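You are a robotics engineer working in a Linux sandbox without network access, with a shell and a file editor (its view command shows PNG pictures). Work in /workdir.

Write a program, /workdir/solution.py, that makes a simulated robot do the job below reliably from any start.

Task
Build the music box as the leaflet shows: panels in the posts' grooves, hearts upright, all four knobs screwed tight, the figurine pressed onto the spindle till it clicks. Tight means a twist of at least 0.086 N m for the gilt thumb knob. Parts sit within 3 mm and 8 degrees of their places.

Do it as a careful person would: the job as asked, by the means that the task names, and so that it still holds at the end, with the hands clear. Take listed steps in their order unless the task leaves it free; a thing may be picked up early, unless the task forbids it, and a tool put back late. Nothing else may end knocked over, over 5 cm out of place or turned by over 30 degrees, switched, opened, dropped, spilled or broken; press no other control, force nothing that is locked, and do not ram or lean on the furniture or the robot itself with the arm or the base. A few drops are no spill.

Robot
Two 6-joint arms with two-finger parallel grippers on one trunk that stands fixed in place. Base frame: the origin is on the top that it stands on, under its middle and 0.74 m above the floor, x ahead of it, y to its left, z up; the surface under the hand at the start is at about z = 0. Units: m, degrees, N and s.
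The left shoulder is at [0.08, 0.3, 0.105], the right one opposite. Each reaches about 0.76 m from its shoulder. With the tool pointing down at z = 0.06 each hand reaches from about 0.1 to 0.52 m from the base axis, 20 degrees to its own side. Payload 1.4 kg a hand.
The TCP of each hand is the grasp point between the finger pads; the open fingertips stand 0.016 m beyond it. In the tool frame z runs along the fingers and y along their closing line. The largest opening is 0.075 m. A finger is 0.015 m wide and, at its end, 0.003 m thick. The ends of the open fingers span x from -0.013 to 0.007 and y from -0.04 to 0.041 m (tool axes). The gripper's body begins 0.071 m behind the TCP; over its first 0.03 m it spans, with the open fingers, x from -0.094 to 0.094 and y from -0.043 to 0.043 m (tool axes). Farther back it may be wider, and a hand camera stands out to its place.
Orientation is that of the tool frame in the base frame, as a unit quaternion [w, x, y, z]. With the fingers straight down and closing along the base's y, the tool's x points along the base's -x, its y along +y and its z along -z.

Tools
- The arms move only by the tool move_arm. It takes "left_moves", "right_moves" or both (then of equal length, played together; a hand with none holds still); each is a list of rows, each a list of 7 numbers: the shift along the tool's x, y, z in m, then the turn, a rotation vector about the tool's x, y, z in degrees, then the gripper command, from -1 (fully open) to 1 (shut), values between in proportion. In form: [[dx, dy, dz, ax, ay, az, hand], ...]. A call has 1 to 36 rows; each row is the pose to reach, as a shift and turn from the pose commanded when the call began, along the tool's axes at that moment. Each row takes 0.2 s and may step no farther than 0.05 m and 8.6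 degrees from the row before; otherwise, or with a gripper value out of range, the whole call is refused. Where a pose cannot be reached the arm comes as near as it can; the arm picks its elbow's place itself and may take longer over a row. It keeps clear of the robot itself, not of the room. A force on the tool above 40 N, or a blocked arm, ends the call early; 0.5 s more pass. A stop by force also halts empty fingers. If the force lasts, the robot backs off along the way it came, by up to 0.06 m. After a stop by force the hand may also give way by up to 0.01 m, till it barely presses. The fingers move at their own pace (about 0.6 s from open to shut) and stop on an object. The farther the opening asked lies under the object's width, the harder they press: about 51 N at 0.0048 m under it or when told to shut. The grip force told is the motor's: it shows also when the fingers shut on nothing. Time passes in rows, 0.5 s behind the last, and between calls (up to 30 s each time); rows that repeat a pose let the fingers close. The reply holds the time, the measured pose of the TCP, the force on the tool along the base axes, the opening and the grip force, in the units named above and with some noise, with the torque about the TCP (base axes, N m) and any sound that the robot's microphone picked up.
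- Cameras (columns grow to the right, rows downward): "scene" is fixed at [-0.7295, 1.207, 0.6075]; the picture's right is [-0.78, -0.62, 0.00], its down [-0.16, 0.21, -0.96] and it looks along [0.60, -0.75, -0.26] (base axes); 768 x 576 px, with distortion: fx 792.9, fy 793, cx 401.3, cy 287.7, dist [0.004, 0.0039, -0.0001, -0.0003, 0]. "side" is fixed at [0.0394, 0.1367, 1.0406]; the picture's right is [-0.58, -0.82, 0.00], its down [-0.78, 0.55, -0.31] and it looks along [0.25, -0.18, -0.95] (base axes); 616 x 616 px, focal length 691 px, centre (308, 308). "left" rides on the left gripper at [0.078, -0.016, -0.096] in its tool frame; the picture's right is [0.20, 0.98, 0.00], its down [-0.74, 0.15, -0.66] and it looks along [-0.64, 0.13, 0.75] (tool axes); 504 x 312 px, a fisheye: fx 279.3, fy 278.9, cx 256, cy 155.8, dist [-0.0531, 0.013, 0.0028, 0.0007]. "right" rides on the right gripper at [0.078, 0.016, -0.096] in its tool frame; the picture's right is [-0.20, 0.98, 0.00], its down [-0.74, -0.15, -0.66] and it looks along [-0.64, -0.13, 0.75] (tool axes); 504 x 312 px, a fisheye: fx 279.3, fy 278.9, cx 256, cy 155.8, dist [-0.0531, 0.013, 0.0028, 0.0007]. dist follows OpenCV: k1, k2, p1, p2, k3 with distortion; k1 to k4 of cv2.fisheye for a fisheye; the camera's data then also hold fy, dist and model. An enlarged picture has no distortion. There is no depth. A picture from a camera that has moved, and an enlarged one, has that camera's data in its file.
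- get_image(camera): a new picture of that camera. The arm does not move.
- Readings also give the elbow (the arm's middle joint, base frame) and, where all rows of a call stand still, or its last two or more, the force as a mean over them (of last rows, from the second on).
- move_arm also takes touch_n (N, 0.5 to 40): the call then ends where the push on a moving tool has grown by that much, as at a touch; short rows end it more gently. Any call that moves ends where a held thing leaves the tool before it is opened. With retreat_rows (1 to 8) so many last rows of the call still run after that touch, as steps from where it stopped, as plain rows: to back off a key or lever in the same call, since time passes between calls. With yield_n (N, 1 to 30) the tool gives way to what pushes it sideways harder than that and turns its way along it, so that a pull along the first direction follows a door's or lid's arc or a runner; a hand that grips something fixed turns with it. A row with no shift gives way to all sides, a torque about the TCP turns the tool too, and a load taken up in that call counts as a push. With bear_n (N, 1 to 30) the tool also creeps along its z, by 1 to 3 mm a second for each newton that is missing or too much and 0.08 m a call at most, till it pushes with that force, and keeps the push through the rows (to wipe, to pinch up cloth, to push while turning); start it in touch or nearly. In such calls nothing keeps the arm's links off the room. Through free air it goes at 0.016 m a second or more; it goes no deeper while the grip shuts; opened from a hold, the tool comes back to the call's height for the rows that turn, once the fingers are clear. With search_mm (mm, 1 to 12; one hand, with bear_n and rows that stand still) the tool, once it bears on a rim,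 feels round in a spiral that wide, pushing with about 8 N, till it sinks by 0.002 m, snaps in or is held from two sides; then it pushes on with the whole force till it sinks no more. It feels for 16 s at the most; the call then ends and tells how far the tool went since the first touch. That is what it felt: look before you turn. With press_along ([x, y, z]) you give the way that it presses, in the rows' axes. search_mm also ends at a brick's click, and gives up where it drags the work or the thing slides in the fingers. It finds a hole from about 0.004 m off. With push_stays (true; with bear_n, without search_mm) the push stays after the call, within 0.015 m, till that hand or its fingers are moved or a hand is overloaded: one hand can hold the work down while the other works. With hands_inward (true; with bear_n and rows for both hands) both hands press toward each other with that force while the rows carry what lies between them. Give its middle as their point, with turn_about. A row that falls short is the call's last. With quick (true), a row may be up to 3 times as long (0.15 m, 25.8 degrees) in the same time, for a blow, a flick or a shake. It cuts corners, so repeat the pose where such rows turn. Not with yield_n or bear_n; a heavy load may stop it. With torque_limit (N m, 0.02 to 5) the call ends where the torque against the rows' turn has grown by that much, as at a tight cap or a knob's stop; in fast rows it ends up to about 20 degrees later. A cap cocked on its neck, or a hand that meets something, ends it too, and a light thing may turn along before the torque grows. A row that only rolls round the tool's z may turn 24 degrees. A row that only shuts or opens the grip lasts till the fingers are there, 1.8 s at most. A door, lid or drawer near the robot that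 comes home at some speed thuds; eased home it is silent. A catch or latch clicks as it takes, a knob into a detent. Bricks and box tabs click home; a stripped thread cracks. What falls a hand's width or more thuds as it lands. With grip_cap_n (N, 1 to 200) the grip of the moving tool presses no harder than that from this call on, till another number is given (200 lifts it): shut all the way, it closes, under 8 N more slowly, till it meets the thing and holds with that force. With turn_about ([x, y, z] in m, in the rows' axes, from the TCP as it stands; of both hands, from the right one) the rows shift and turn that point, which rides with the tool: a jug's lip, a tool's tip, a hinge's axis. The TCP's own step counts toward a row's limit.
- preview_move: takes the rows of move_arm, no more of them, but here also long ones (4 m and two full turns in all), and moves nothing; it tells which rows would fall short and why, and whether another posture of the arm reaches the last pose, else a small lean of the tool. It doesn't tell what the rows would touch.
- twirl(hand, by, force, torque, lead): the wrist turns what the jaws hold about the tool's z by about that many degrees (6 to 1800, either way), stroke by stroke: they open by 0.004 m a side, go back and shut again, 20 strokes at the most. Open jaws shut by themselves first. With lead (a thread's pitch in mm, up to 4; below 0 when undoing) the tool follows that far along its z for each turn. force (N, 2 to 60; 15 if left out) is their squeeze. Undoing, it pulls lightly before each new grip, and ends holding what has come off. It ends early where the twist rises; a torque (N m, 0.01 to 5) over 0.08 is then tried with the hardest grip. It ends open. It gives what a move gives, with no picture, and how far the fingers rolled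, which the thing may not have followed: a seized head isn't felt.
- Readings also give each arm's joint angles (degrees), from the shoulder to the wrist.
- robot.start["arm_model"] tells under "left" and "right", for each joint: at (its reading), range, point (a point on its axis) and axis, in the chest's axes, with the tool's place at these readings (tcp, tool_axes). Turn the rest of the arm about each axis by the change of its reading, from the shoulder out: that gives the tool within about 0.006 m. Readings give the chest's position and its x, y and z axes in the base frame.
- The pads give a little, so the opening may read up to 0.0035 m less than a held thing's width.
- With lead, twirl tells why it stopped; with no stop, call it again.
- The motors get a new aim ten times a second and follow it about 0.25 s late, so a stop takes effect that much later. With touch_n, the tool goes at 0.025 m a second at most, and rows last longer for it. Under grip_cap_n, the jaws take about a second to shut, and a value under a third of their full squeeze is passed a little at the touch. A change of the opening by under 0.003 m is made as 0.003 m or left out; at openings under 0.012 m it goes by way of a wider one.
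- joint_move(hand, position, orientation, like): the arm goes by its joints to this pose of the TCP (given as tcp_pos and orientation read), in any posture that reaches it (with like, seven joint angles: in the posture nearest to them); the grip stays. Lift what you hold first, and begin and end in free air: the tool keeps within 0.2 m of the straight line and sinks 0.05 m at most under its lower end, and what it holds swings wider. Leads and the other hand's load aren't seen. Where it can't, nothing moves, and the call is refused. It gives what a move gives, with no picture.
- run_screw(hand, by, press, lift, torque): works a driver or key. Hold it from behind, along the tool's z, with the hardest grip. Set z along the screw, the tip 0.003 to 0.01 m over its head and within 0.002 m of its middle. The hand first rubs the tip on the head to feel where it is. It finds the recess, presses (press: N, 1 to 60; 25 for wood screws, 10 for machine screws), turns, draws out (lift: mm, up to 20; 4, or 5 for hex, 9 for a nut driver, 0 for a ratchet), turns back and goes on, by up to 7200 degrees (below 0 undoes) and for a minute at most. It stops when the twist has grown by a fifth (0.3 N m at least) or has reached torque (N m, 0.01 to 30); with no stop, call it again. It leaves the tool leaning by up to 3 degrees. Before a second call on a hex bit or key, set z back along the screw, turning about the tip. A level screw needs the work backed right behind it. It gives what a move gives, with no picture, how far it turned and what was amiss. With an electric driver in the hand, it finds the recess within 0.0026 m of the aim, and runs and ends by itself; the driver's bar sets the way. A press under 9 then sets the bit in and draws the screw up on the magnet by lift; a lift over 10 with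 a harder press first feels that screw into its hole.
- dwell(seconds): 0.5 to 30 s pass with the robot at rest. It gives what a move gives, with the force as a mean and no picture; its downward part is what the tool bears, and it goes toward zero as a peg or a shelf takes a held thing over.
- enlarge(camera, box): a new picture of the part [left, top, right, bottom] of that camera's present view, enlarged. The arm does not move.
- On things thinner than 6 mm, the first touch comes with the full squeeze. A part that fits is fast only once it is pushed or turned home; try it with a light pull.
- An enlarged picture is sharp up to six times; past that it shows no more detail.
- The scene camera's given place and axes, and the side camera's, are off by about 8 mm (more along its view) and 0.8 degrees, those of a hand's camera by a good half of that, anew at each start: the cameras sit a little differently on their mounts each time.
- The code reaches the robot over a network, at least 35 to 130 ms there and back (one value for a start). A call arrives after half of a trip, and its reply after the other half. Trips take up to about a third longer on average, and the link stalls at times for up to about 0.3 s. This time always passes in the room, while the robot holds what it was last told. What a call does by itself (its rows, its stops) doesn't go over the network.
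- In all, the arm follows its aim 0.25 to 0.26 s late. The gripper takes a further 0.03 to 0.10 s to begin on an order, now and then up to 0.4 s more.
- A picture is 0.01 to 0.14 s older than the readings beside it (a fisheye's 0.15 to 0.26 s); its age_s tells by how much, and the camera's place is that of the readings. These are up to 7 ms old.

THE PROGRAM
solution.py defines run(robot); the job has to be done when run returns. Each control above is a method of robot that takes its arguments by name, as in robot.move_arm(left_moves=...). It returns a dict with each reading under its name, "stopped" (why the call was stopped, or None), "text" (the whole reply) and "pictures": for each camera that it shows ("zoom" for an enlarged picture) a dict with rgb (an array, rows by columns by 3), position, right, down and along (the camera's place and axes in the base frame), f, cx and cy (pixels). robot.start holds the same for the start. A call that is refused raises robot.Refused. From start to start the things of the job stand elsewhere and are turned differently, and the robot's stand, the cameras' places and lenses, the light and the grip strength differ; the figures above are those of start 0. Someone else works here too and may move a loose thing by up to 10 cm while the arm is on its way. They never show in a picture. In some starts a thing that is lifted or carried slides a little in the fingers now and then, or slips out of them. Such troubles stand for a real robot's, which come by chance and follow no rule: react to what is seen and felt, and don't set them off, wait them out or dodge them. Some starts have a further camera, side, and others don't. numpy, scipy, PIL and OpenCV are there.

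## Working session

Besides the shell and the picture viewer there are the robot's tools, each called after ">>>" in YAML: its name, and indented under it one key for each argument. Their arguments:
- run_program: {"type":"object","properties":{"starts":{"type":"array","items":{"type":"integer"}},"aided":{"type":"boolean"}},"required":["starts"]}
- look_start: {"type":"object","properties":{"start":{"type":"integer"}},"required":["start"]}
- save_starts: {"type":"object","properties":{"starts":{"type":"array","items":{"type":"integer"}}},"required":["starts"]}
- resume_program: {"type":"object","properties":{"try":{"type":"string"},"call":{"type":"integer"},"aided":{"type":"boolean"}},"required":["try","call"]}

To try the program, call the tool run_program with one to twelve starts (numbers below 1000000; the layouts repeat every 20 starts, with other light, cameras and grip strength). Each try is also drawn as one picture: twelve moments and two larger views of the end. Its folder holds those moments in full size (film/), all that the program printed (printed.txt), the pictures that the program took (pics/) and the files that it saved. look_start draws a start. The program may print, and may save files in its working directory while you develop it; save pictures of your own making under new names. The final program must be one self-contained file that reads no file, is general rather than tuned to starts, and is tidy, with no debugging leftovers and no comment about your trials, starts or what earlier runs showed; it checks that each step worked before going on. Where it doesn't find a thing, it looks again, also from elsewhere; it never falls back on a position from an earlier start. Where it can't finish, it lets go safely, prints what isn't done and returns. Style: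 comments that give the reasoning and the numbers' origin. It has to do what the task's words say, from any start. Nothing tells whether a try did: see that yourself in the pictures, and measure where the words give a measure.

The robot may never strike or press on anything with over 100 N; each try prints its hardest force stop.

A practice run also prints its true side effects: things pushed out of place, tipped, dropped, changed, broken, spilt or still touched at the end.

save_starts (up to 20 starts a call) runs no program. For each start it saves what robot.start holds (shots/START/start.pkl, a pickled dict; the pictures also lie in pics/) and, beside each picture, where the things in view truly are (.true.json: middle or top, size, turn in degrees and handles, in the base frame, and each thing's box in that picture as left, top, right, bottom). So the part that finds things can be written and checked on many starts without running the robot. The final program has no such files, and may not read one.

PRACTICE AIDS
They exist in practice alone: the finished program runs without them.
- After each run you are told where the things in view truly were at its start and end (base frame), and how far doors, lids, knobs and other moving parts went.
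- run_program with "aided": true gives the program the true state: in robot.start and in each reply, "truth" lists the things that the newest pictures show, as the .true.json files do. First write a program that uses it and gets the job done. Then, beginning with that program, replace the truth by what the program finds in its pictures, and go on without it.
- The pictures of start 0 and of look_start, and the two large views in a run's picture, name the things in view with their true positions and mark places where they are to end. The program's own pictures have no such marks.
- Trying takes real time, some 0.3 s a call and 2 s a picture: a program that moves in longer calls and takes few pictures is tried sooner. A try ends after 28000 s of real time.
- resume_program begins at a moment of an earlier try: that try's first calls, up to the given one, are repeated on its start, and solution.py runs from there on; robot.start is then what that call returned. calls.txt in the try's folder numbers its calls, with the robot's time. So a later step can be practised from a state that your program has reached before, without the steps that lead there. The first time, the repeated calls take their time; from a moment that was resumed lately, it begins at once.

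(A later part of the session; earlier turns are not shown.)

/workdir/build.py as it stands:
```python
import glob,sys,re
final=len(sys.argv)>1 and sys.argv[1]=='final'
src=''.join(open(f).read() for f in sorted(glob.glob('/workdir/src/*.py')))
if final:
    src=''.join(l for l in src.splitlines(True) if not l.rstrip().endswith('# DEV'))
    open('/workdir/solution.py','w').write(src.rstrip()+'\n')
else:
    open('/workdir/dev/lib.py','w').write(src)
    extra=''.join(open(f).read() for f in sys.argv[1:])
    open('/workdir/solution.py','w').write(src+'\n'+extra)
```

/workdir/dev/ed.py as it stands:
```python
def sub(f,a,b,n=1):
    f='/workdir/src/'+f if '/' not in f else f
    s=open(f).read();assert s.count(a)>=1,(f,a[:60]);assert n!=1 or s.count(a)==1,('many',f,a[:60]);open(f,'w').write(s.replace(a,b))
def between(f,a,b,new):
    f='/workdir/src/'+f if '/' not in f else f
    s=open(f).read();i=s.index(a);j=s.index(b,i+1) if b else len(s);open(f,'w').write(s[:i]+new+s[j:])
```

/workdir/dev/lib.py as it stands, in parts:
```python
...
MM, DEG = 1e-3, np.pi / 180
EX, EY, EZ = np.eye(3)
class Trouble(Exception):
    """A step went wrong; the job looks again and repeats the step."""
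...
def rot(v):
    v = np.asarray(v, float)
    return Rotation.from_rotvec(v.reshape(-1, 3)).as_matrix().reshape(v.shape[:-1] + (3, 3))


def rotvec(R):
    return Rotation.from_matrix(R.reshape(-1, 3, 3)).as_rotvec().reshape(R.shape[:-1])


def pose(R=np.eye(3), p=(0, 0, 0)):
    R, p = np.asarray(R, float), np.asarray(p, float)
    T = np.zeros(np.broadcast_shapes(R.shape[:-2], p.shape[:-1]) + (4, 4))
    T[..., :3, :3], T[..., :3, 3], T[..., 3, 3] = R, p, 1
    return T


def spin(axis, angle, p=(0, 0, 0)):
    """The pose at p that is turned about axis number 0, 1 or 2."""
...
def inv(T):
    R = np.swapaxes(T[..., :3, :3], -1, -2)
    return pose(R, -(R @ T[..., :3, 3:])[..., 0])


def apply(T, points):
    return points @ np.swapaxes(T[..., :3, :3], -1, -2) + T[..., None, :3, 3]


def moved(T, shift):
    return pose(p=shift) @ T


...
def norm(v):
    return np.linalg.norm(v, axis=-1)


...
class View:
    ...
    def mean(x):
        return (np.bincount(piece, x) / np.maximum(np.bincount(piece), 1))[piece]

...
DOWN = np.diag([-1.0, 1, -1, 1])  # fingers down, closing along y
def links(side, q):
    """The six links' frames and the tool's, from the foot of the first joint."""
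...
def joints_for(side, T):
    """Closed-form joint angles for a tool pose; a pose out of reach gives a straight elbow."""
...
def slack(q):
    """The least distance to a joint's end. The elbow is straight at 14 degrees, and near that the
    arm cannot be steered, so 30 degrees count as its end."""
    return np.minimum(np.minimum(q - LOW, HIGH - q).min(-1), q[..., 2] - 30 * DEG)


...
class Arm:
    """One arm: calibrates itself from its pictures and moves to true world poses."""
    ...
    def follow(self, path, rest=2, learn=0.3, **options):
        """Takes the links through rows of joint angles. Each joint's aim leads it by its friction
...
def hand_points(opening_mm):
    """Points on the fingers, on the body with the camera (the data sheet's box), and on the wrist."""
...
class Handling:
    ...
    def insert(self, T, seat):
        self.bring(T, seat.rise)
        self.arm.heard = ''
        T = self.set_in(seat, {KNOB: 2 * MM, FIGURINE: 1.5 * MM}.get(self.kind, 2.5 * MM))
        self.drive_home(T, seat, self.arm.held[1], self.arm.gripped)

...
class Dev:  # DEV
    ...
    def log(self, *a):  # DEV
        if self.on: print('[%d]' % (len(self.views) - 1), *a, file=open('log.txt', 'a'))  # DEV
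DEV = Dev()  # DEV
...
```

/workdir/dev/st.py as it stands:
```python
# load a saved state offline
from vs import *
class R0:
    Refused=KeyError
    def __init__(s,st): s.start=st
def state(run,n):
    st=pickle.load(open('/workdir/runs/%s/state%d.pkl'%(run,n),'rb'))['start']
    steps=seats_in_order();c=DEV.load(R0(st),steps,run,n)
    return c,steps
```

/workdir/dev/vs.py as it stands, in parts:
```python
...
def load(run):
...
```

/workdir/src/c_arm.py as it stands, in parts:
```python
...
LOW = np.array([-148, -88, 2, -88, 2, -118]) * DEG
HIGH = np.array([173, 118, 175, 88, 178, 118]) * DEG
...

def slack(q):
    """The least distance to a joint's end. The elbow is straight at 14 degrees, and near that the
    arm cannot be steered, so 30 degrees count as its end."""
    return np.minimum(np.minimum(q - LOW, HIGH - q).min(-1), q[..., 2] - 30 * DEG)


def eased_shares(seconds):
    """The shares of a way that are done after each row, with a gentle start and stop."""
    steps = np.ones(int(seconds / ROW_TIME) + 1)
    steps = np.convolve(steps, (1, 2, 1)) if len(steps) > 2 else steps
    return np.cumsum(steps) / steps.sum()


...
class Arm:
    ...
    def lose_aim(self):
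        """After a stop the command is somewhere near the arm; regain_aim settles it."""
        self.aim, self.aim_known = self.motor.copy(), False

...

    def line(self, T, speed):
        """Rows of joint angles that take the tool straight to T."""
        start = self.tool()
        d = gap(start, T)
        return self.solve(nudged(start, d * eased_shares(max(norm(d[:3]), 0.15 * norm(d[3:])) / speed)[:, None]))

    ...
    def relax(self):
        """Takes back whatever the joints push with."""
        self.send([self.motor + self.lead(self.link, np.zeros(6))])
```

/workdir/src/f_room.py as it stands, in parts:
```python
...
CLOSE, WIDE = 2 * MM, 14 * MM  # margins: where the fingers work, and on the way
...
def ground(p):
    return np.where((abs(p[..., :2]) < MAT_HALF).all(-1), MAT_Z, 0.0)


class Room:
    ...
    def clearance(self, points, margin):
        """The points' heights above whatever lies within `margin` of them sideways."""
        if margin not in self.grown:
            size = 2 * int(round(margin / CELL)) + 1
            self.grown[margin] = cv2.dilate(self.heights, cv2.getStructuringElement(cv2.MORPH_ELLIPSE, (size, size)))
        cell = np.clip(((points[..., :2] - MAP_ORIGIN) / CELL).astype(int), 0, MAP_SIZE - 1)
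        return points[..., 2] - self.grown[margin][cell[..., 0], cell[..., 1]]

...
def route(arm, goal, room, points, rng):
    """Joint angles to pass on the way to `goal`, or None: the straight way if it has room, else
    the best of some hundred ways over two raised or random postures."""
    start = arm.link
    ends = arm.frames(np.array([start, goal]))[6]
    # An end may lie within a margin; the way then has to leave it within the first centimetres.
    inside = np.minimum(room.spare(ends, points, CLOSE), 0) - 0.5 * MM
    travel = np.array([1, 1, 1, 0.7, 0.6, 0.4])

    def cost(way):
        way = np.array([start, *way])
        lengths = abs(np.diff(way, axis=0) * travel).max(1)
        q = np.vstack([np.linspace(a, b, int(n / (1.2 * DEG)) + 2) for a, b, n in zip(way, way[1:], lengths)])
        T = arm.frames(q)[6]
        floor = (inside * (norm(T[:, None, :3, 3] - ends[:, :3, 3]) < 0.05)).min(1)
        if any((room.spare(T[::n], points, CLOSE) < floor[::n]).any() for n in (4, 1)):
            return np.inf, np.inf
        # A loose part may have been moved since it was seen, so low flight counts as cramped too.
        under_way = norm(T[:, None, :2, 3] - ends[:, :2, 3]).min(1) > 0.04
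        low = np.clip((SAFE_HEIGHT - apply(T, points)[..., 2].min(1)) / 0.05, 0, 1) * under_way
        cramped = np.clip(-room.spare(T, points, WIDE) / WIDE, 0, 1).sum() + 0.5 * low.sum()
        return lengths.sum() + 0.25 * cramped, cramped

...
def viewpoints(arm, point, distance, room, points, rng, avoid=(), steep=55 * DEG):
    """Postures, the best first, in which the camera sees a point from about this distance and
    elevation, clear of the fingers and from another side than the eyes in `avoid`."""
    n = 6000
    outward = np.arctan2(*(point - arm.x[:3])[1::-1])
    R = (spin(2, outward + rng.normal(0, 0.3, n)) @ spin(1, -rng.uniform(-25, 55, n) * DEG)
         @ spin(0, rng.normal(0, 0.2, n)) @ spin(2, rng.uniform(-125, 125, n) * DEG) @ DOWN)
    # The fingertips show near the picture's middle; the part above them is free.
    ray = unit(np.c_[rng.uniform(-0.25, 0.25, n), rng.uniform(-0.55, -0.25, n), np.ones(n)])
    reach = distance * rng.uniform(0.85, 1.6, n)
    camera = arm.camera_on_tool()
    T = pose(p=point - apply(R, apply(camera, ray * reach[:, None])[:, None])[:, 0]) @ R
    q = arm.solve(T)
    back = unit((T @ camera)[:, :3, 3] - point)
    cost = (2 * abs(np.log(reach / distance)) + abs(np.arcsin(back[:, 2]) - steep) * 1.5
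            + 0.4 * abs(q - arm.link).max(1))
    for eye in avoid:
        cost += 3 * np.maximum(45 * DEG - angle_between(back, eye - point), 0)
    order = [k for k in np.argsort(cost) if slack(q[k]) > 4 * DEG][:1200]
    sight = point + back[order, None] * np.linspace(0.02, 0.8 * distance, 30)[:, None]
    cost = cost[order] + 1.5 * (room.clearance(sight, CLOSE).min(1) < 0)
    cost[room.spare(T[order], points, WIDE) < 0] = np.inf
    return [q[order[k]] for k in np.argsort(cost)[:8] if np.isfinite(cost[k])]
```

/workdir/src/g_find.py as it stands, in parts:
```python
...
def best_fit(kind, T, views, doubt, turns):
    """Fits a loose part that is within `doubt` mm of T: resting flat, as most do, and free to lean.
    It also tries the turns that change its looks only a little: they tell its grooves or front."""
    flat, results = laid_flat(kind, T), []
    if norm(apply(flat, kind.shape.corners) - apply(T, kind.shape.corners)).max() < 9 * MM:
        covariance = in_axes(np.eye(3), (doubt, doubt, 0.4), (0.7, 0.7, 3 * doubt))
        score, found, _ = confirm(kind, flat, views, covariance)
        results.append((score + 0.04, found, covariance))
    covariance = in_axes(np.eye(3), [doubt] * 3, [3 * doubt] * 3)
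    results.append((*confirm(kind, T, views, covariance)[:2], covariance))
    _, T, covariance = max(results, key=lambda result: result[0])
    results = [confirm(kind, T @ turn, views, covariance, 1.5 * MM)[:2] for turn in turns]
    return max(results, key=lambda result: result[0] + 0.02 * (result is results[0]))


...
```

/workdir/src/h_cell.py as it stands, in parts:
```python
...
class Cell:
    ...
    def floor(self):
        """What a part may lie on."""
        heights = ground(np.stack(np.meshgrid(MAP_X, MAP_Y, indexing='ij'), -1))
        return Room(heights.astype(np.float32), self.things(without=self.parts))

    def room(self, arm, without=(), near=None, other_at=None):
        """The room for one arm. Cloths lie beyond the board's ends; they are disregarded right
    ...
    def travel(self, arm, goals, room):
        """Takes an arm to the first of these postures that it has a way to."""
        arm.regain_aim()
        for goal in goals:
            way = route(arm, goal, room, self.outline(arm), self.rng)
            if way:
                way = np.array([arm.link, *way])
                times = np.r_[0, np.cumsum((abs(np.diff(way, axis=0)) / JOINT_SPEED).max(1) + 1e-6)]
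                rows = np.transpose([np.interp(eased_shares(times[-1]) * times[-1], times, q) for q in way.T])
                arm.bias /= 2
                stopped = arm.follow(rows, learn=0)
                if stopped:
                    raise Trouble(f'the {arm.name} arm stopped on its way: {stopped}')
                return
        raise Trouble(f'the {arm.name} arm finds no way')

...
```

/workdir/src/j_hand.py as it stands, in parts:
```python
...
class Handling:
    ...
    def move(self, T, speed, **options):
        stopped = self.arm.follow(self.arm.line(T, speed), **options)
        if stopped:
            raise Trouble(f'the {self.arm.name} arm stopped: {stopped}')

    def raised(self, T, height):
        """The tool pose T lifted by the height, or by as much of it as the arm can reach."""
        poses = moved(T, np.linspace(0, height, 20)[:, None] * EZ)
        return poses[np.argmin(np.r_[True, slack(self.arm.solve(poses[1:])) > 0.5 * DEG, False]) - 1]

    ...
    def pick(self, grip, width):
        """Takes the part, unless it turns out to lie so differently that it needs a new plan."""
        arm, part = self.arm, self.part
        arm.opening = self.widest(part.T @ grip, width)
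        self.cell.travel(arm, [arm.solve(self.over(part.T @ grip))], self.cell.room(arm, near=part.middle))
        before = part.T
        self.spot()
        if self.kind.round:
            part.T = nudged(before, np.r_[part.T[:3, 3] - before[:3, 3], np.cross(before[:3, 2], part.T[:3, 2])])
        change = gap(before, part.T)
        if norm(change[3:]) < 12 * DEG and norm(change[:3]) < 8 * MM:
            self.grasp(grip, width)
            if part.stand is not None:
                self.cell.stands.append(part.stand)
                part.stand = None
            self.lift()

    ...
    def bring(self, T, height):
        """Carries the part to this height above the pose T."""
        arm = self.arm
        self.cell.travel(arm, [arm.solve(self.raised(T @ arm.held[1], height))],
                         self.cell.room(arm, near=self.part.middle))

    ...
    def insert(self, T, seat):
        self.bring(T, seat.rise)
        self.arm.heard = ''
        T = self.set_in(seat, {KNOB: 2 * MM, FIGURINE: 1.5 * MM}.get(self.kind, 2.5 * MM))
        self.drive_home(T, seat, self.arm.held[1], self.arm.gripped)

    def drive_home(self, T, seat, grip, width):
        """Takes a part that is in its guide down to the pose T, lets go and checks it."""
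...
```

```bash
cd /workdir; grep -v -e plinth -e 'sink' runs/027_start26/log.txt | cut -c1-110 | awk '/^\[49\]/{c++} c' | tail -n +3| head -24; sed -n '124,136p' runs/027_start26/calls.txt | tr '\n' ';'; grep -v '^$' runs/027_start26/lead.txt | awk '{print $1,$2,"way",$3,$4,$5,$6,$7,$8,"aim-motor",$9,$10,$11,$12,$13,$14,"motor",$15,$16,$17,$18,$19,$20}' | grep -n left | sed -n '14,22p'
```

```text
[50] feel 0.63 [-0.4 -0.2  0.6 -0.1  0.2 -0. ]
[51] not settled [  1.2  -1.  -41.9  -3.    3.5  -0.2]
[51] engage: sank -40.8 off [ 0.3 -1.7 -2.7  3.1 -0.2] [-6.2 -5.2 24.6]
[52] feel 0.65 [-0.1  0.   0.   0.   0.2 -0.2]
[53] not settled [  0.7   1.4 -43.   -3.4   3.6   0.2]
[53] engage: sank -41.8 off [-0.5  0.3 -3.1  3.3  0.2] [-5.6 -7.5 24.2]
[54] feel 0.64 [-0.   0.  -0.   0.   0.1 -0.1]
[55] settled after 6 [ 0.6  0.1  0.1 -0.3  0.6 -0.3]
[55] engage: sank 1.0 off [ 0.4 -0.  -0.3  0.6 -0.3] [ 0.  -1.6  2.3]
[55] engage: sank 0.2 off [ 0.1 -0.8 -0.4  0.8 -0.2] [ 2.   1.5 -0.9]
[55] engage: sank 4.2 off [ 0.1 -0.4 -0.2  0.5 -0.1] [-0.8  0.3  2.2]
[56] seen 0.66 [ 0.1  0.4  0.1 -0.3 -0.   0.1]
[56] state 250
[56] == plan post left 6.6 regrip lean 40 > 50 t=460
[57] spot post 0.76 [ -2.6  -0.7  -4.4 -91.  -12.4   1.2]
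[57] state 254
[57] !! trouble Trouble('no grip on the post leads to its place')
[57] state 254
[57] !! trouble Trouble('no grip on the post leads to its place')
[57] state 254
[57] !! trouble Trouble('no grip on the post leads to its place')
[57] state 254
[57] !! trouble Trouble('no grip on the post leads to its place')
[57] state 254
124 244.1 s move_arm;125 246.1 s move_arm;126 247.6 s move_arm;127 249.2 s move_arm;128 250.8 s move_arm;129 252.0 s move_arm;130 252.9 s move_arm;131 253.9 s move_arm;132 256.1 s move_arm;133 257.0 s move_arm;134 257.8 s move_arm;135 260.5 s move_arm;136 260.7 s enlarge;14:left 1 way 0.00 1.00 0.00 0.00 0.00 0.00 aim-motor -0.21 1.53 -0.19 0.31 -0.16 -0.21 motor 49.46 19.99 76.47 65.79 74.87 -38.09
15:left 1 way 0.00 1.00 0.00 0.00 0.00 0.00 aim-motor -0.13 1.52 -0.22 0.23 -0.12 -0.14 motor 49.48 20.11 76.49 65.79 74.91 -38.09
16:left 0 way -1.00 -1.00 -1.00 1.00 0.00 -1.00 aim-motor -0.12 -1.39 -1.16 0.57 0.07 -0.35 motor 49.14 20.99 84.48 58.61 74.69 -38.64
17:left 0 way 1.00 0.00 0.00 0.00 1.00 -1.00 aim-motor 0.34 0.20 0.11 -0.13 0.81 -0.64 motor 65.47 17.28 91.64 61.02 87.60 -0.40
18:left 0 way 0.00 1.00 1.00 -1.00 1.00 1.00 aim-motor 0.16 1.22 0.54 -0.40 0.63 0.63 motor 65.50 17.31 97.23 54.49 87.90 -0.19
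19:left 1 way -1.00 -1.00 -1.00 1.00 0.00 -1.00 aim-motor -0.10 -1.35 -1.53 0.75 0.44 -0.54 motor 65.12 16.68 92.10 61.13 87.80 -0.50
20:left 1 way 1.00 -1.00 1.00 -1.00 -1.00 0.00 aim-motor 0.42 -1.11 0.72 -0.77 -0.65 0.46 motor 39.21 12.29 86.56 72.18 94.16 38.20
21:left 1 way 1.00 0.00 0.00 0.00 0.00 -1.00 aim-motor 0.64 -0.63 0.23 -0.23 -0.28 -0.46 motor 39.00 12.31 86.63 72.02 94.12 38.31
22:left 0 way -1.00 1.00 -1.00 1.00 0.00 -1.00 aim-motor -0.02 1.09 -1.45 0.80 0.14 -0.68 motor 38.77 12.11 83.10 75.29 93.70 37.73
```

View /workdir/runs/027_start26/film.png

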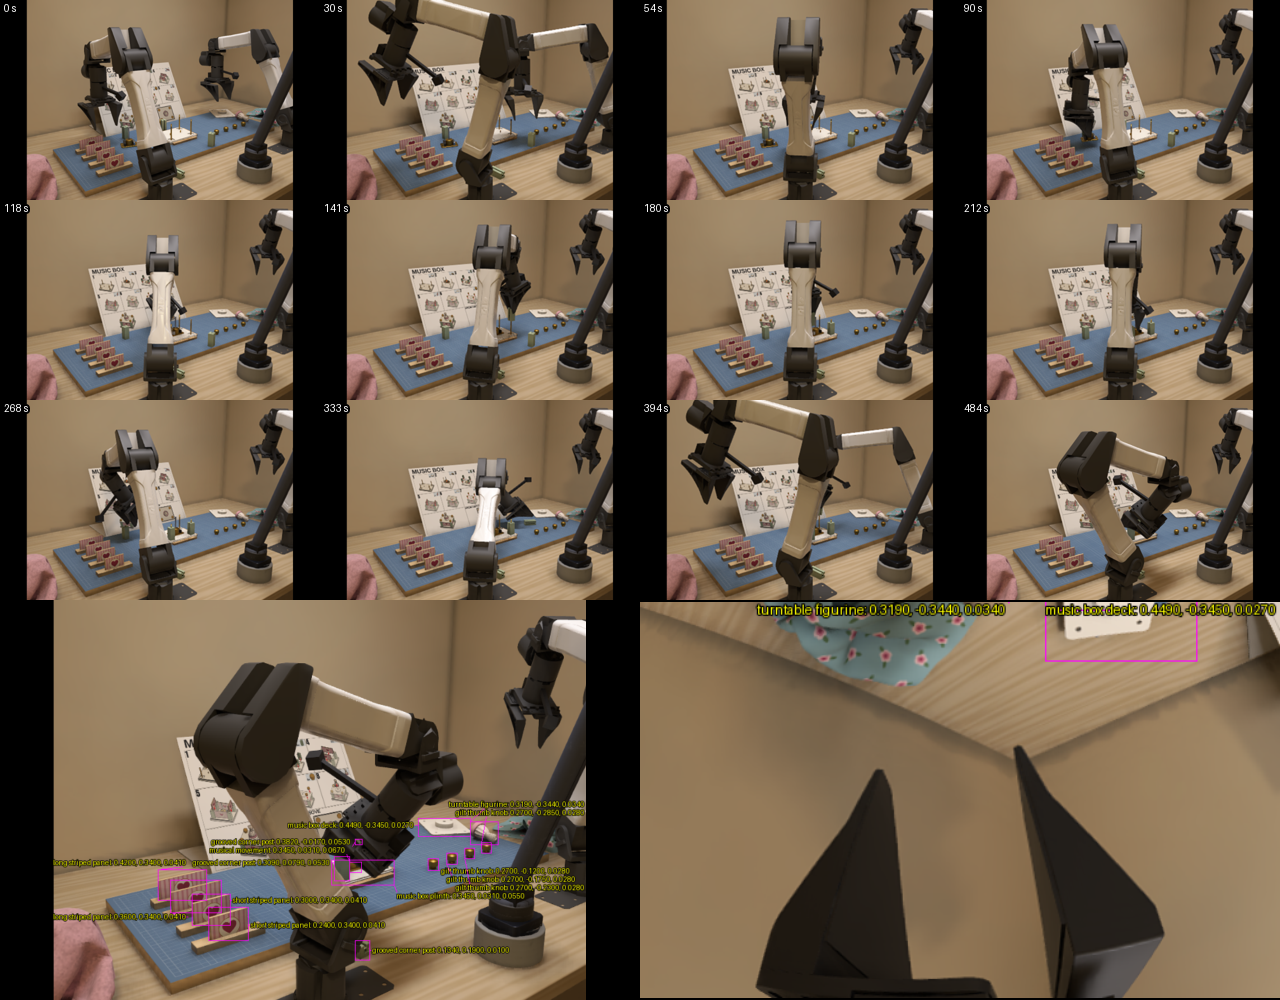

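```bash
cd /workdir; cat > dev/x20.py <<'E'
def run(robot):
    arm=Arm(robot,'left');rng=np.random.default_rng(1);out=[]
    # go to a folded posture first
    q0=np.array([50,0,110,50,90,0])*DEG
    arm.follow(np.linspace(arm.link,q0,15)[1:])
    n=0
    while n<330:
        r=rng.uniform(.07,.26);az=rng.uniform(-20,110)*DEG
        p=np.array([r*np.cos(az),-r*np.sin(az),rng.uniform(.012,.07)])
        lean=rng.uniform(0,55)*DEG;d=rng.uniform(-np.pi,np.pi)
        T=pose(rot(lean*np.array([np.cos(d),np.sin(d),0])),p)@spin(2,rng.uniform(-np.pi,np.pi))@DOWN
        q=joints_for(-1,T)
        if slack(q)<4*DEG or apply(T,hand_points(40))[:,2].min()<0: continue
        n+=1
        path=np.linspace(arm.aim,q,7)[1:]
        local=inv(links(-1,arm.aim)[6])@links(-1,path)[6]
        rows=np.c_[local[:,:3,3],rotvec(local[:,:3,:3])/DEG,np.full(6,0.)]
        try: t=robot.preview_move(left_moves=rows.tolist())['text']
        except robot.Refused as e: t='REF '+str(e)
        out.append((q,t))
    pickle.dump(out,open('prev.pkl','wb'))
E
python3 build.py dev/x20.py
```

```text
(no output)
```

>>> run_program:
  starts: [26]

```text
start 26: the program ran to its end; ended at 27 s after 331 calls; force stops 0; side effects: none; picture: runs/028_start26/film.png
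truly, at the start (base frame, m): musical movement middle [0.379, 0.216, 0.054], turned 71.0 degrees; grooved corner post middle [0.423, 0.033, 0.043], turned 81.0 degrees; grooved corner post middle [0.443, 0.196, 0.043], turned 5.0 degrees; grooved corner post middle [0.134, 0.19, 0.01], turned -82.0 degrees; grooved corner post middle [0.2, -0.021, 0.043], turned -156.0 degrees; long striped panel middle [0.42, 0.34, 0.041], turned -90.0 degrees; long striped panel middle [0.36, 0.34, 0.041], turned -90.0 degrees; short striped panel middle [0.3, 0.34, 0.041], turned -90.0 degrees; short striped panel middle [0.24, 0.34, 0.041], turned -90.0 degrees; music box deck middle [0.449, -0.345, 0.027], turned -28.0 degrees; gilt thumb knob middle [0.27, -0.12, 0.028], turned -90.0 degrees; gilt thumb knob middle [0.27, -0.175, 0.028], turned -90.0 degrees; gilt thumb knob middle [0.27, -0.23, 0.028], turned -90.0 degrees; gilt thumb knob middle [0.27, -0.285, 0.028], turned -90.0 degrees; turntable figurine middle [0.319, -0.344, 0.034], turned 175.0 degrees; rose-print napkin middle [0.29, -0.523, 0.018], its own corners [[0.259, -0.455, 0.001], [0.165, -0.549, 0.003], [0.4, -0.551, 0.001], [0.365, -0.447, 0.002]], 27% lying open
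truly, at the end (base frame, m): musical movement middle [0.379, 0.216, 0.054], turned 71.0 degrees; grooved corner post middle [0.423, 0.033, 0.043], turned 81.0 degrees; grooved corner post middle [0.443, 0.196, 0.043], turned 5.0 degrees; grooved corner post middle [0.134, 0.19, 0.01], turned -82.0 degrees; grooved corner post middle [0.2, -0.021, 0.043], turned -156.0 degrees; long striped panel middle [0.42, 0.34, 0.041], turned -90.0 degrees; long striped panel middle [0.36, 0.34, 0.041], turned -90.0 degrees; short striped panel middle [0.3, 0.34, 0.041], turned -90.0 degrees; short striped panel middle [0.24, 0.34, 0.041], turned -90.0 degrees; music box deck middle [0.449, -0.345, 0.027], turned -28.0 degrees; gilt thumb knob middle [0.27, -0.12, 0.028], turned -90.0 degrees; gilt thumb knob middle [0.27, -0.175, 0.028], turned -90.0 degrees; gilt thumb knob middle [0.27, -0.23, 0.028], turned -90.0 degrees; gilt thumb knob middle [0.27, -0.285, 0.028], turned -90.0 degrees; turntable figurine middle [0.319, -0.344, 0.034], turned 175.0 degrees; music box plinth middle [0.35, 0.03, 0.059], turned -90.0 degrees
```

```bash
cd /workdir; python3 - <<'E'
import pickle,re,collections,glob,numpy as np
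o=pickle.load(open(sorted(glob.glob('runs/*/prev.pkl'))[-1],'rb'))
c=collections.Counter(re.sub(r'[-\d.]+','#',t)[:330] for q,t in o)
for k,n in c.most_common(8): print(n,k)
E
```

```text
184 every row is in reach
40 left hand would fall short: row #, # (row #: the arm would meet the robot's body; short by # m and # degrees; no clear posture reaches the last pose from here)
38 left hand would fall short: row # (row #: the arm would meet the robot's body; short by # m and # degrees; no clear posture reaches the last pose from here; it does with the tool turned by [#, #, #] degrees about the base axes)
21 left hand would fall short: row #, #, # (row #: the arm would meet the robot's body; short by # m and # degrees; no clear posture reaches the last pose from here)
18 left hand would fall short: row #, # (row #: the arm would meet the robot's body; short by # m and # degrees; no clear posture reaches the last pose from here; it does with the tool turned by [#, #, #] degrees about the base axes)
15 left hand would fall short: row # (row #: the arm would meet the robot's body; short by # m and # degrees; no clear posture reaches the last pose from here)
5 left hand would fall short: row #, #, # (row #: the arm would meet the robot's body; short by # m and # degrees; no clear posture reaches the last pose from here; it does with the tool turned by [#, #, #] degrees about the base axes)
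3 left hand would fall short: row # (row #: joint # at its end (# is at the shoulder); short by # m and # degrees; another posture of the arm reaches the last pose)
```

```bash
cd /workdir; cat > /tmp/t.py <<'E'
import sys;sys.path.insert(0,'/workdir/dev')
from vs import *
o=pickle.load(open('/workdir/runs/028_start26/prev.pkl','rb'))
o=[(q,t) for q,t in o if 'at its end' not in t]
q=np.array([a for a,_ in o]);bad=np.array(['no clear posture' in t for _,t in o]);ok=np.array(['every row' in t for _,t in o])
print(bad.sum(),ok.sum(),len(o))
F=links(-1,q);T=F[6]
def seg(P,a,b):
    a=np.broadcast_to(a,(len(q),3))[:,None];b=np.broadcast_to(b,(len(q),3))[:,None]
    s=np.clip(((P-a)*(b-a)).sum(-1)/((b-a)**2).sum(-1),0,1)[...,None];return norm(P-a-s*(b-a)).min(1)
hp=hand_points(38)
sets=dict(fing=hp[hp[:,2]>-.06],all=hp,cam=np.array([[.078,-.016,-.096]]),tip=np.array([[0,0,0.]]),back=np.array([[-.044,0,-.07]]),wrist=np.array([[-.044,0,-.166]]))
segs=dict(base=(np.zeros(3),np.array([0,0,.105])),upper=(F[1][:,:3,3],F[2][:,:3,3]),fore=(F[2][:,:3,3],F[3][:,:3,3]),trunk=(np.array([-.06,-.3,0]),np.array([-.06,-.3,.5])))
D={}
for a in sets:
    for b in segs:
        d=D[a,b]=seg(apply(T,sets[a]),*segs[b])
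        m=d[ok].min();print(a,b,'least ok %.0f'%(m/MM),'bad below',(d[bad]<m).sum(),'| 5%% ok %.0f'%(np.percentile(d[ok],5)/MM),(d[bad]<np.percentile(d[ok],5)).sum())
pickle.dump((q,bad,ok,D),open('/tmp/d.pkl','wb'))
for k in np.flatnonzero(bad)[np.argsort(-np.minimum(D['all','upper'],D['all','base'])[bad])[:14]]: print(q[k]/DEG,[int(D[a][k]/MM) for a in (('all','upper'),('all','base'),('cam','upper'),('cam','fore'),('all','trunk'))],o[k][1][38:130])
E
python3 /tmp/t.py
```

```text
140 184 327
fing base least ok 65 bad below 69 | 5% ok 84 87
fing upper least ok 63 bad below 80 | 5% ok 71 91
fing fore least ok 157 bad below 0 | 5% ok 168 6
fing trunk least ok 41 bad below 9 | 5% ok 68 18
all base least ok 27 bad below 34 | 5% ok 52 81
all upper least ok 7 bad below 8 | 5% ok 31 69
all fore least ok 1 bad below 0 | 5% ok 3 5
all trunk least ok 25 bad below 14 | 5% ok 54 22
cam base least ok 81 bad below 37 | 5% ok 100 51
cam upper least ok 65 bad below 39 | 5% ok 77 46
cam fore least ok 138 bad below 2 | 5% ok 155 15
cam trunk least ok 61 bad below 1 | 5% ok 140 8
tip base least ok 90 bad below 30 | 5% ok 112 72
tip upper least ok 88 bad below 14 | 5% ok 113 63
tip fore least ok 226 bad below 4 | 5% ok 230 4
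tip trunk least ok 85 bad below 7 | 5% ok 130 13
back base least ok 128 bad below 78 | 5% ok 151 98
back upper least ok 110 bad below 77 | 5% ok 131 97
back fore least ok 154 bad below 0 | 5% ok 161 6
back trunk least ok 89 bad below 9 | 5% ok 117 19
wrist base least ok 124 bad below 22 | 5% ok 177 89
wrist upper least ok 109 bad below 21 | 5% ok 157 89
wrist fore least ok 74 bad below 0 | 5% ok 74 10
wrist trunk least ok 82 bad below 13 | 5% ok 121 21
[106.1  12.2 107.1  79.   88.5 -76.5] [180, 210, 223, 183, 4] row 5: the arm would meet the robot's body; short by 0.03 m and 19.0 degrees; no clear postu
[ 90.2   0.1 118.2  65.6  93.7  74.6] [177, 198, 246, 192, 14]  6: the arm would meet the robot's body; short by 0.033 m and 7.0 degrees; no clear posture 
[ 88.   -2.7 133.3  49.8  73.7  81.4] [167, 187, 252, 174, 26] 6 (row 4: the arm would meet the robot's body; short by 0.021 m and 4.0 degrees; no clear po
[ 67.7  12.1 122.7  67.8  59.6  88.5] [162, 179, 276, 159, 1] row 5: the arm would meet the robot's body; short by 0.003 m and 2.0 degrees; no clear postu
[ 98.2  14.  121.6  72.5 115.9 -82.3] [155, 172, 233, 162, 11]  6: the arm would meet the robot's body; short by 0.009 m and 14.0 degrees; no clear posture
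[ 92.8 -10.8 137.4  45.8 103.2 -98.9] [153, 172, 247, 177, 43]  6: the arm would meet the robot's body; short by 0.011 m and 10.0 degrees; no clear posture
[ 109.7   -7.3  138.4   54.9  108.8 -105.5] [119, 137, 243, 172, 48] row 5: the arm would meet the robot's body; short by 0.02 m and 19.0 degrees; no clear postu
[ 98.5  -1.3 142.3  28.8 130.4 -47.8] [115, 133, 157, 160, 36]  6: the arm would meet the robot's body; short by 0.005 m and 5.0 degrees; no clear posture 
[137.9   0.  137.2  41.9 124.1 -43.5] [109, 134, 149, 165, 51] 5, 6 (row 3: the arm would meet the robot's body; short by 0.018 m and 8.0 degrees; no clear
[103.6   4.  128.   67.7  87.5 -54.8] [106, 125, 140, 181, 15] row 5: the arm would meet the robot's body; short by 0.006 m and 3.0 degrees; no clear postu
[ 95.9   4.8 122.9  50.2  99.9  16.7] [102, 128, 149, 189, 6] row 5: the arm would meet the robot's body; short by 0.013 m and 2.0 degrees; no clear postu
[ 87.4  29.2 110.7  82.1  85.5 -40.6] [95, 141, 131, 151, 12] row 5: the arm would meet the robot's body; short by 0.007 m and 4.0 degrees; no clear postu
[114.1   5.6 117.   66.1 108.3 -24.6] [95, 134, 133, 158, 5] 6 (row 4: the arm would meet the robot's body; short by 0.011 m and 5.0 degrees; no clear po
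[ 88.2   0.8 121.3  56.7  76.5 -15.4] [94, 124, 123, 178, 3]  6: the arm would meet the robot's body; short by 0.037 m and 10.0 degrees; no clear posture
```

```bash
cd /workdir; cat >> /tmp/t.py <<'E'
print('----')
body=np.array(list(itertools.product((-90,-44,5),(-43,43),(-75,-110))))*MM
for name,P in dict(a=np.vstack([sets['fing'],sets['cam']]),b=np.vstack([sets['fing'],sets['cam'],body]),c=np.vstack([sets['fing'],sets['cam']*(1.1,1,1),body]),d=np.vstack([sets['fing'],sets['cam']*(1.2,1,1),body])).items():
    d=np.array([seg(apply(T,P),*segs[b]) for b in ('base','upper','trunk')]).T/MM
    res=[]
    for r in itertools.product(range(50,100,5),range(45,90,5),range(40,110,5)):
        clear=(d>r).all(1);res.append((5*(clear&bad).sum()+(~clear&ok).sum(),r,int((clear&bad).sum()),int((~clear&ok).sum())))
    print(name,[x[1:] for x in sorted(res)[:4]],[x[1:] for x in sorted(res) if x[2]==0][:1])
E
python3 /tmp/t.py | sed -n '/----/,$p'
```

```text
----
a [((95, 45, 65), 6, 32), ((95, 50, 65), 6, 32), ((95, 55, 65), 6, 32), ((95, 60, 65), 6, 32)] []
b [((90, 75, 55), 4, 24), ((90, 65, 55), 5, 21), ((90, 70, 55), 5, 21), ((95, 45, 55), 4, 27)] []
c [((90, 45, 55), 5, 23), ((90, 50, 55), 5, 23), ((90, 55, 55), 5, 23), ((90, 60, 55), 5, 23)] []
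d [((90, 45, 55), 5, 24), ((90, 50, 55), 5, 24), ((90, 55, 55), 5, 24), ((90, 60, 55), 5, 24)] []
```

```bash
cd /workdir; python3 build.py; cat > /tmp/t2.py <<'E'
import sys;sys.path.insert(0,'/workdir/dev')
from st import *
V=load('027_start26')
def seg(P,a,b):
    s=np.clip(((P-a)*(b-a)).sum(-1)/((b-a)**2).sum(-1),0,1)[...,None];return norm(P-a-s*(b-a)).min()
hp=hand_points(48)
for k in (35,57):
    q=V.meta[k]['link'];F=links(-1,q);T=F[6]
    for dz in (0,-.015,-.03,-.04):
        T2=moved(T,dz*EZ);q2=joints_for(-1,T2);F=links(-1,q2)
        print(k,dz,q2/DEG,T2[:3,3]/MM,[[int(seg(apply(T2,P),*s)/MM) for s in ((np.zeros(3),np.array([0,0,.105])),(F[1][:3,3],F[2][:3,3]),(np.array([-.06,-.3,0]),np.array([-.06,-.3,.5])))] for P in (hp[hp[:,2]>-.06],np.array([[.078,-.016,-.096]]))])
E
python3 /tmp/t2.py; python3 - <<'E'
import pickle,numpy as np
np.set_printoptions(precision=0,suppress=True,linewidth=200)
q,bad,ok,D=pickle.load(open('/tmp/d.pkl','rb'))
m=bad&(np.minimum(D['fing','base'],D['cam','base'])>.085)&(D['all','trunk']>.055)
for k in np.flatnonzero(m): print(np.degrees(q[k]),[int(D[a,b][k]*1e3) for a in ('fing','cam','back') for b in ('base','upper')],int(D['all','trunk'][k]*1e3))
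print()
m=ok&(np.minimum(D['cam','upper'],D['cam','base'])<.09)
for k in np.flatnonzero(m): print(np.degrees(q[k]),[int(D[a,b][k]*1e3) for a in ('fing','cam','back') for b in ('base','upper')])
E
```

```text
35 0 [105.7 -14.2 143.   68.  121.7 -58.2] [  86.5 -133.    73.3] [[96, 79, 113], [171, 145, 239]]
35 -0.015 [105.7 -12.2 145.4  63.7 121.7 -58.2] [  86.5 -133.    58.3] [[96, 81, 113], [164, 142, 239]]
35 -0.03 [105.7  -9.9 147.7  59.1 121.7 -58.2] [  86.5 -133.    43.3] [[96, 85, 113], [157, 139, 239]]
35 -0.04 [105.7  -8.1 149.   55.9 121.7 -58.2] [  86.5 -133.    33.3] [[96, 89, 113], [154, 137, 239]]
57 0 [118.  -13.5 142.3  74.6 117.9 -46.1] [  57.3 -117.9   78.1] [[76, 60, 118], [151, 117, 234]]
57 -0.015 [118.  -11.6 144.7  70.3 117.9 -46.1] [  57.3 -117.9   63.1] [[75, 60, 118], [142, 114, 234]]
57 -0.03 [118.   -9.3 146.9  65.8 117.9 -46.1] [  57.3 -117.9   48.1] [[75, 62, 118], [134, 112, 234]]
57 -0.04 [118.   -7.6 148.3  62.7 117.9 -46.1] [  57.3 -117.9   38.1] [[75, 65, 118], [129, 110, 234]]
[121. -39. 155.  53.  96. -93.] [92, 81, 176, 163, 134, 115] 106
[ 75. -30. 153.  33. 137.  30.] [153, 137, 110, 105, 198, 180] 119
[-43.   2. 134.  70.  66. -12.] [105, 103, 92, 53, 178, 159] 319
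[ 97. -36. 149.  55.  83. -55.] [86, 70, 103, 92, 148, 128] 94
[ 14. -41. 147.  65. 104.  94.] [85, 65, 182, 166, 130, 110] 187
[ 72.  -7. 134.  71.  92.  58.] [99, 81, 171, 155, 166, 146] 105
[107. -31. 149.  60.  98. -90.] [90, 73, 179, 167, 135, 115] 124
[ 54. -24. 144.  61.  90.  59.] [89, 70, 154, 141, 152, 132] 120
[ 60.  -1. 134.  65.  50. -17.] [142, 127, 92, 64, 199, 180] 90
[ 65. -18. 136.  70.  87.  74.] [108, 89, 198, 183, 159, 140] 82
[130. -51. 163.  27. 111. -28.] [135, 126, 87, 85, 174, 154] 85
[120. -30. 147.  63.  89. -83.] [87, 68, 157, 145, 133, 113] 124
[ 99. -18. 140.  71.  92. -76.] [87, 68, 160, 147, 137, 117] 88
[111. -12. 132.  61.  86. -45.] [137, 117, 135, 118, 206, 186] 63

[ 43.  14. 132.  73.  84.  17.] [65, 80, 121, 82, 161, 148]
[ 34. -16. 141.  68. 116.  52.] [83, 66, 101, 87, 150, 131]
[  0. -29. 145.  50.  75.  11.] [126, 109, 81, 69, 180, 160]
[ 23.  -3. 128.  72.  85. -25.] [115, 105, 112, 76, 192, 172]
[ 42.   2. 133.  66.  67. -39.] [118, 107, 94, 73, 188, 170]
[ 90. -12. 133.  61.  90. -23.] [136, 116, 98, 77, 200, 180]
[ 33. -12. 131.  59.  97.   8.] [163, 144, 106, 85, 215, 195]
[ 34.  22. 126.  78.  88.   1.] [84, 98, 127, 68, 180, 167]
[-10.   3. 125.  68.  83. -22.] [143, 135, 122, 89, 218, 198]
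[ 76.  -6. 132.  54.  90.   0.] [175, 156, 106, 86, 225, 205]
[-12. -17. 137.  63.  81.  15.] [113, 93, 99, 80, 175, 156]
[ 62. -12. 139.  48.  96.  -1.] [163, 147, 89, 69, 213, 193]
[ 10. -22. 139.  51.  98.  19.] [148, 129, 102, 85, 203, 183]
[ 47.   6. 132.  65. 111.   8.] [118, 123, 92, 64, 194, 177]
[ 36.  -5. 134.  79.  60. -58.] [92, 75, 89, 69, 159, 140]
[ 47.   5. 128.  72.  97.   9.] [114, 114, 113, 74, 194, 174]
[-17.  -2. 137.  71.  44. -71.] [113, 96, 92, 77, 180, 161]
[ 18. -13. 141.  66.  80.  19.] [81, 66, 96, 77, 150, 131]
[ 21. -28. 140.  68. 123.  52.] [94, 78, 96, 80, 158, 141]
[ 20.   2. 125.  67. 101.  -9.] [149, 139, 123, 87, 221, 201]
[ 48.  16. 120.  84.  62. -38.] [127, 120, 134, 81, 208, 183]
```

```bash
cd /workdir; cat > /tmp/t3.py <<'E'
import sys;sys.path.insert(0,'/workdir/dev')
from vs import *
q,bad,ok,D=pickle.load(open('/tmp/d.pkl','rb'))
keep=(D['all','trunk']>.066);q,bad,ok=q[keep],bad[keep],ok[keep]
q=np.vstack([q,np.array([105.7,-9.9,147.7,59.1,121.7,-58.2])*DEG]);bad=np.r_[bad,True];ok=np.r_[ok,False]
F=links(-1,q);T=F[6]
def seg(P,a,b):
    a=np.broadcast_to(a,(len(q),3))[:,None];b=np.broadcast_to(b,(len(q),3))[:,None]
    s=np.clip(((P-a)*(b-a)).sum(-1)/((b-a)**2).sum(-1),0,1)[...,None];return norm(P-a-s*(b-a)).min(1)
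foot=np.zeros(3)
def d(P): P=apply(T,np.array(P)*MM);return np.minimum(seg(P,foot,F[1][:,:3,3]),seg(P,F[1][:,:3,3],F[2][:,:3,3]))/MM
for y in (30,45,60):
  A,B,C=d([(-88,y,-62),(-88,-y,-62)]),d([(78,0,-96)]),d([(0,25,10),(0,-25,10)])
  res=[]
  for r in itertools.product(range(60,130,5),range(60,115,5),range(60,115,5)):
    clear=(A>r[0])&(B>r[1])&(C>r[2]);res.append((8*(clear&bad).sum()+(~clear&ok).sum(),r,int((clear&bad).sum()),int((~clear&ok).sum())))
  print(y,[x[1:] for x in sorted(res)[:3]],[x[1:] for x in sorted(res) if x[2]==0][:1],ok.sum(),A[-1])
  r=sorted(res)[0][1]
  for k in np.flatnonzero((A>r[0])&(B>r[1])&(C>r[2])&bad): print('  ',q[k]/DEG,A[k].round(),B[k].round(),C[k].round())
E
python3 /tmp/t3.py
```

```text
30 [((120, 95, 110), 1, 41), ((125, 95, 110), 1, 42), ((120, 100, 110), 1, 44)] [((120, 110, 110), 0, 58)] 166 116.27592306501148
   [ 96.5 -35.5 149.4  54.9  82.8 -54.9] 145.0 107.0 114.0
45 [((105, 95, 110), 1, 41), ((110, 95, 110), 1, 42), ((115, 95, 110), 1, 42)] [((105, 110, 110), 0, 58)] 166 102.80410012237837
   [ 96.5 -35.5 149.4  54.9  82.8 -54.9] 139.0 107.0 114.0
60 [((90, 95, 110), 1, 40), ((95, 95, 110), 1, 42), ((100, 95, 110), 1, 42)] [((90, 110, 110), 0, 57)] 166 89.73244181479524
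   [ 96.5 -35.5 149.4  54.9  82.8 -54.9] 134.0 107.0 114.0
```

```bash
cd /workdir; python3 - <<'E'
import sys; sys.path.insert(0,'dev')
from ed import *
between('c_arm.py',"def slack(q):","def eased_shares",'''def room_to_self(q):
    """How much nearer the hand may come to its own base and upper arm. According to preview_move,
    the robot holds it back where a finger's root or tip, or the camera, is within 0.1 m of their axes."""
    frames = links(1, q * (0, 1, 1, 1, 1, 1))
    points = apply(frames[6], np.array([(-88, 60, -62), (-88, -60, -62), (78, 0, -96), (0, 15, 10), (0, -15, 10)]) * MM)
    shoulder, elbow = frames[1][..., None, :3, 3], frames[2][..., None, :3, 3]
    distances = []
    for limb in (-shoulder, elbow - shoulder):
        share = np.clip(((points - shoulder) * limb).sum(-1) / (limb * limb).sum(-1), 0, 1)
        distances.append(norm(points - shoulder - share[..., None] * limb).min(-1))
    return np.minimum(*distances) - 0.1


def slack(q):
    """The least angle by which a joint may still turn. The elbow is straight at 14 degrees, and near
    that the arm cannot be steered, so 30 degrees count as its end."""
    spare = np.minimum(np.minimum(q - LOW, HIGH - q).min(-1), q[..., 2] - 30 * DEG)
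    folded = (spare > 0) & (q[..., 2] > 100 * DEG)
    spare = np.array(spare)
    spare[folded] = np.minimum(spare[folded], room_to_self(q[folded]) / MM * DEG)
    return spare


''')
sub('f_room.py',"""        if any((room.spare(T[::n], points, CLOSE) < floor[::n]).any() for n in (4, 1)):
""","""        if (room_to_self(q[::4]).min() < folded
                or any((room.spare(T[::n], points, CLOSE) < floor[::n]).any() for n in (4, 1))):
""")
sub('f_room.py',"""    travel = np.array([1, 1, 1, 0.7""","""    folded = min(room_to_self(start), 0) - 5 * MM
    travel = np.array([1, 1, 1, 0.7""")
sub('f_room.py',"order = [k for k in np.argsort(cost) if slack(q[k]) > 4 * DEG][:1200]","order = np.argsort(cost)\n    order = order[slack(q[order]) > 4 * DEG][:1200]")
sub('f_room.py',"""    cost = cost[order] + 1.5 * (room.clearance(sight, CLOSE).min(1) < 0)""","""    cost = cost[order] + 1.5 * (room.clearance(sight, CLOSE).min(1, initial=1) < 0)""")
# free moves that fall short
sub('c_arm.py',"""    def line(self, T, speed):""","""    def go(self, path, **options):
        \"\"\"The same in free air, where the arm has to arrive; friction explains 2 degrees at most.\"\"\"
        stopped = self.follow(path, **options)
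        if not stopped and abs(self.aim - self.motor).max() > 4.5 * DEG:
            stopped = 'it fell short'
            DEV.log('short', (self.aim - self.motor) / DEG, self.force, self.reply['text'][:300])  # DEV
            self.relax()
            self.lose_aim()
        if stopped:
            raise Trouble(f'the {self.name} arm stopped: {stopped}')

    def line(self, T, speed):""")
sub('h_cell.py',"""                stopped = arm.follow(rows, learn=0)
                if stopped:
                    raise Trouble(f'the {arm.name} arm stopped on its way: {stopped}')
                return
""","""                return arm.go(rows, learn=0)
""")
between('j_hand.py',"        stopped = self.arm.follow(self.arm.line(T, speed), **options)","    def raised","""        self.arm.go(self.arm.line(T, speed), **options)

""")
sub('g_find.py',"""    return max(results, key=lambda result: result[0] + 0.02 * (result is results[0]))
""","""    score, T = max(results, key=lambda result: result[0] + 0.02 * (result is results[0]))
    # One picture leaves the distance in doubt, but nothing lies below the table.
    corners = apply(T, kind.shape.corners)
    return score, moved(T, max(ground(corners.mean(0)) * (corners[:, 2].max() > 0.03) - corners[:, 2].min() - 1 * MM, 0) * EZ)
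""")
sub('j_hand.py',"""        self.bring(T, seat.rise)
        self.arm.heard = ''
""","""        arm, part = self.arm, self.part
        if T[2, 2] < 0:  # a post may go in either way up, but heights are those of a part's foot
            flip = self.kind.twins[1]
            T, part.T, arm.held = T @ flip, part.T @ flip, (part, inv(flip) @ arm.held[1])
        self.bring(T, seat.rise)
        arm.heard = ''
""")
sub('j_hand.py',"self.drive_home(T, seat, self.arm.held[1], self.arm.gripped)","self.drive_home(T, seat, arm.held[1], arm.gripped)")
E
grep -n "relax" src/*.py
```

```text
src/c_arm.py:322:            self.relax()
src/c_arm.py:372:    def relax(self):
src/j_hand.py:129:        arm.relax()
src/j_hand.py:395:        arm.relax()
src/k_job.py:50:        arm.relax()
```

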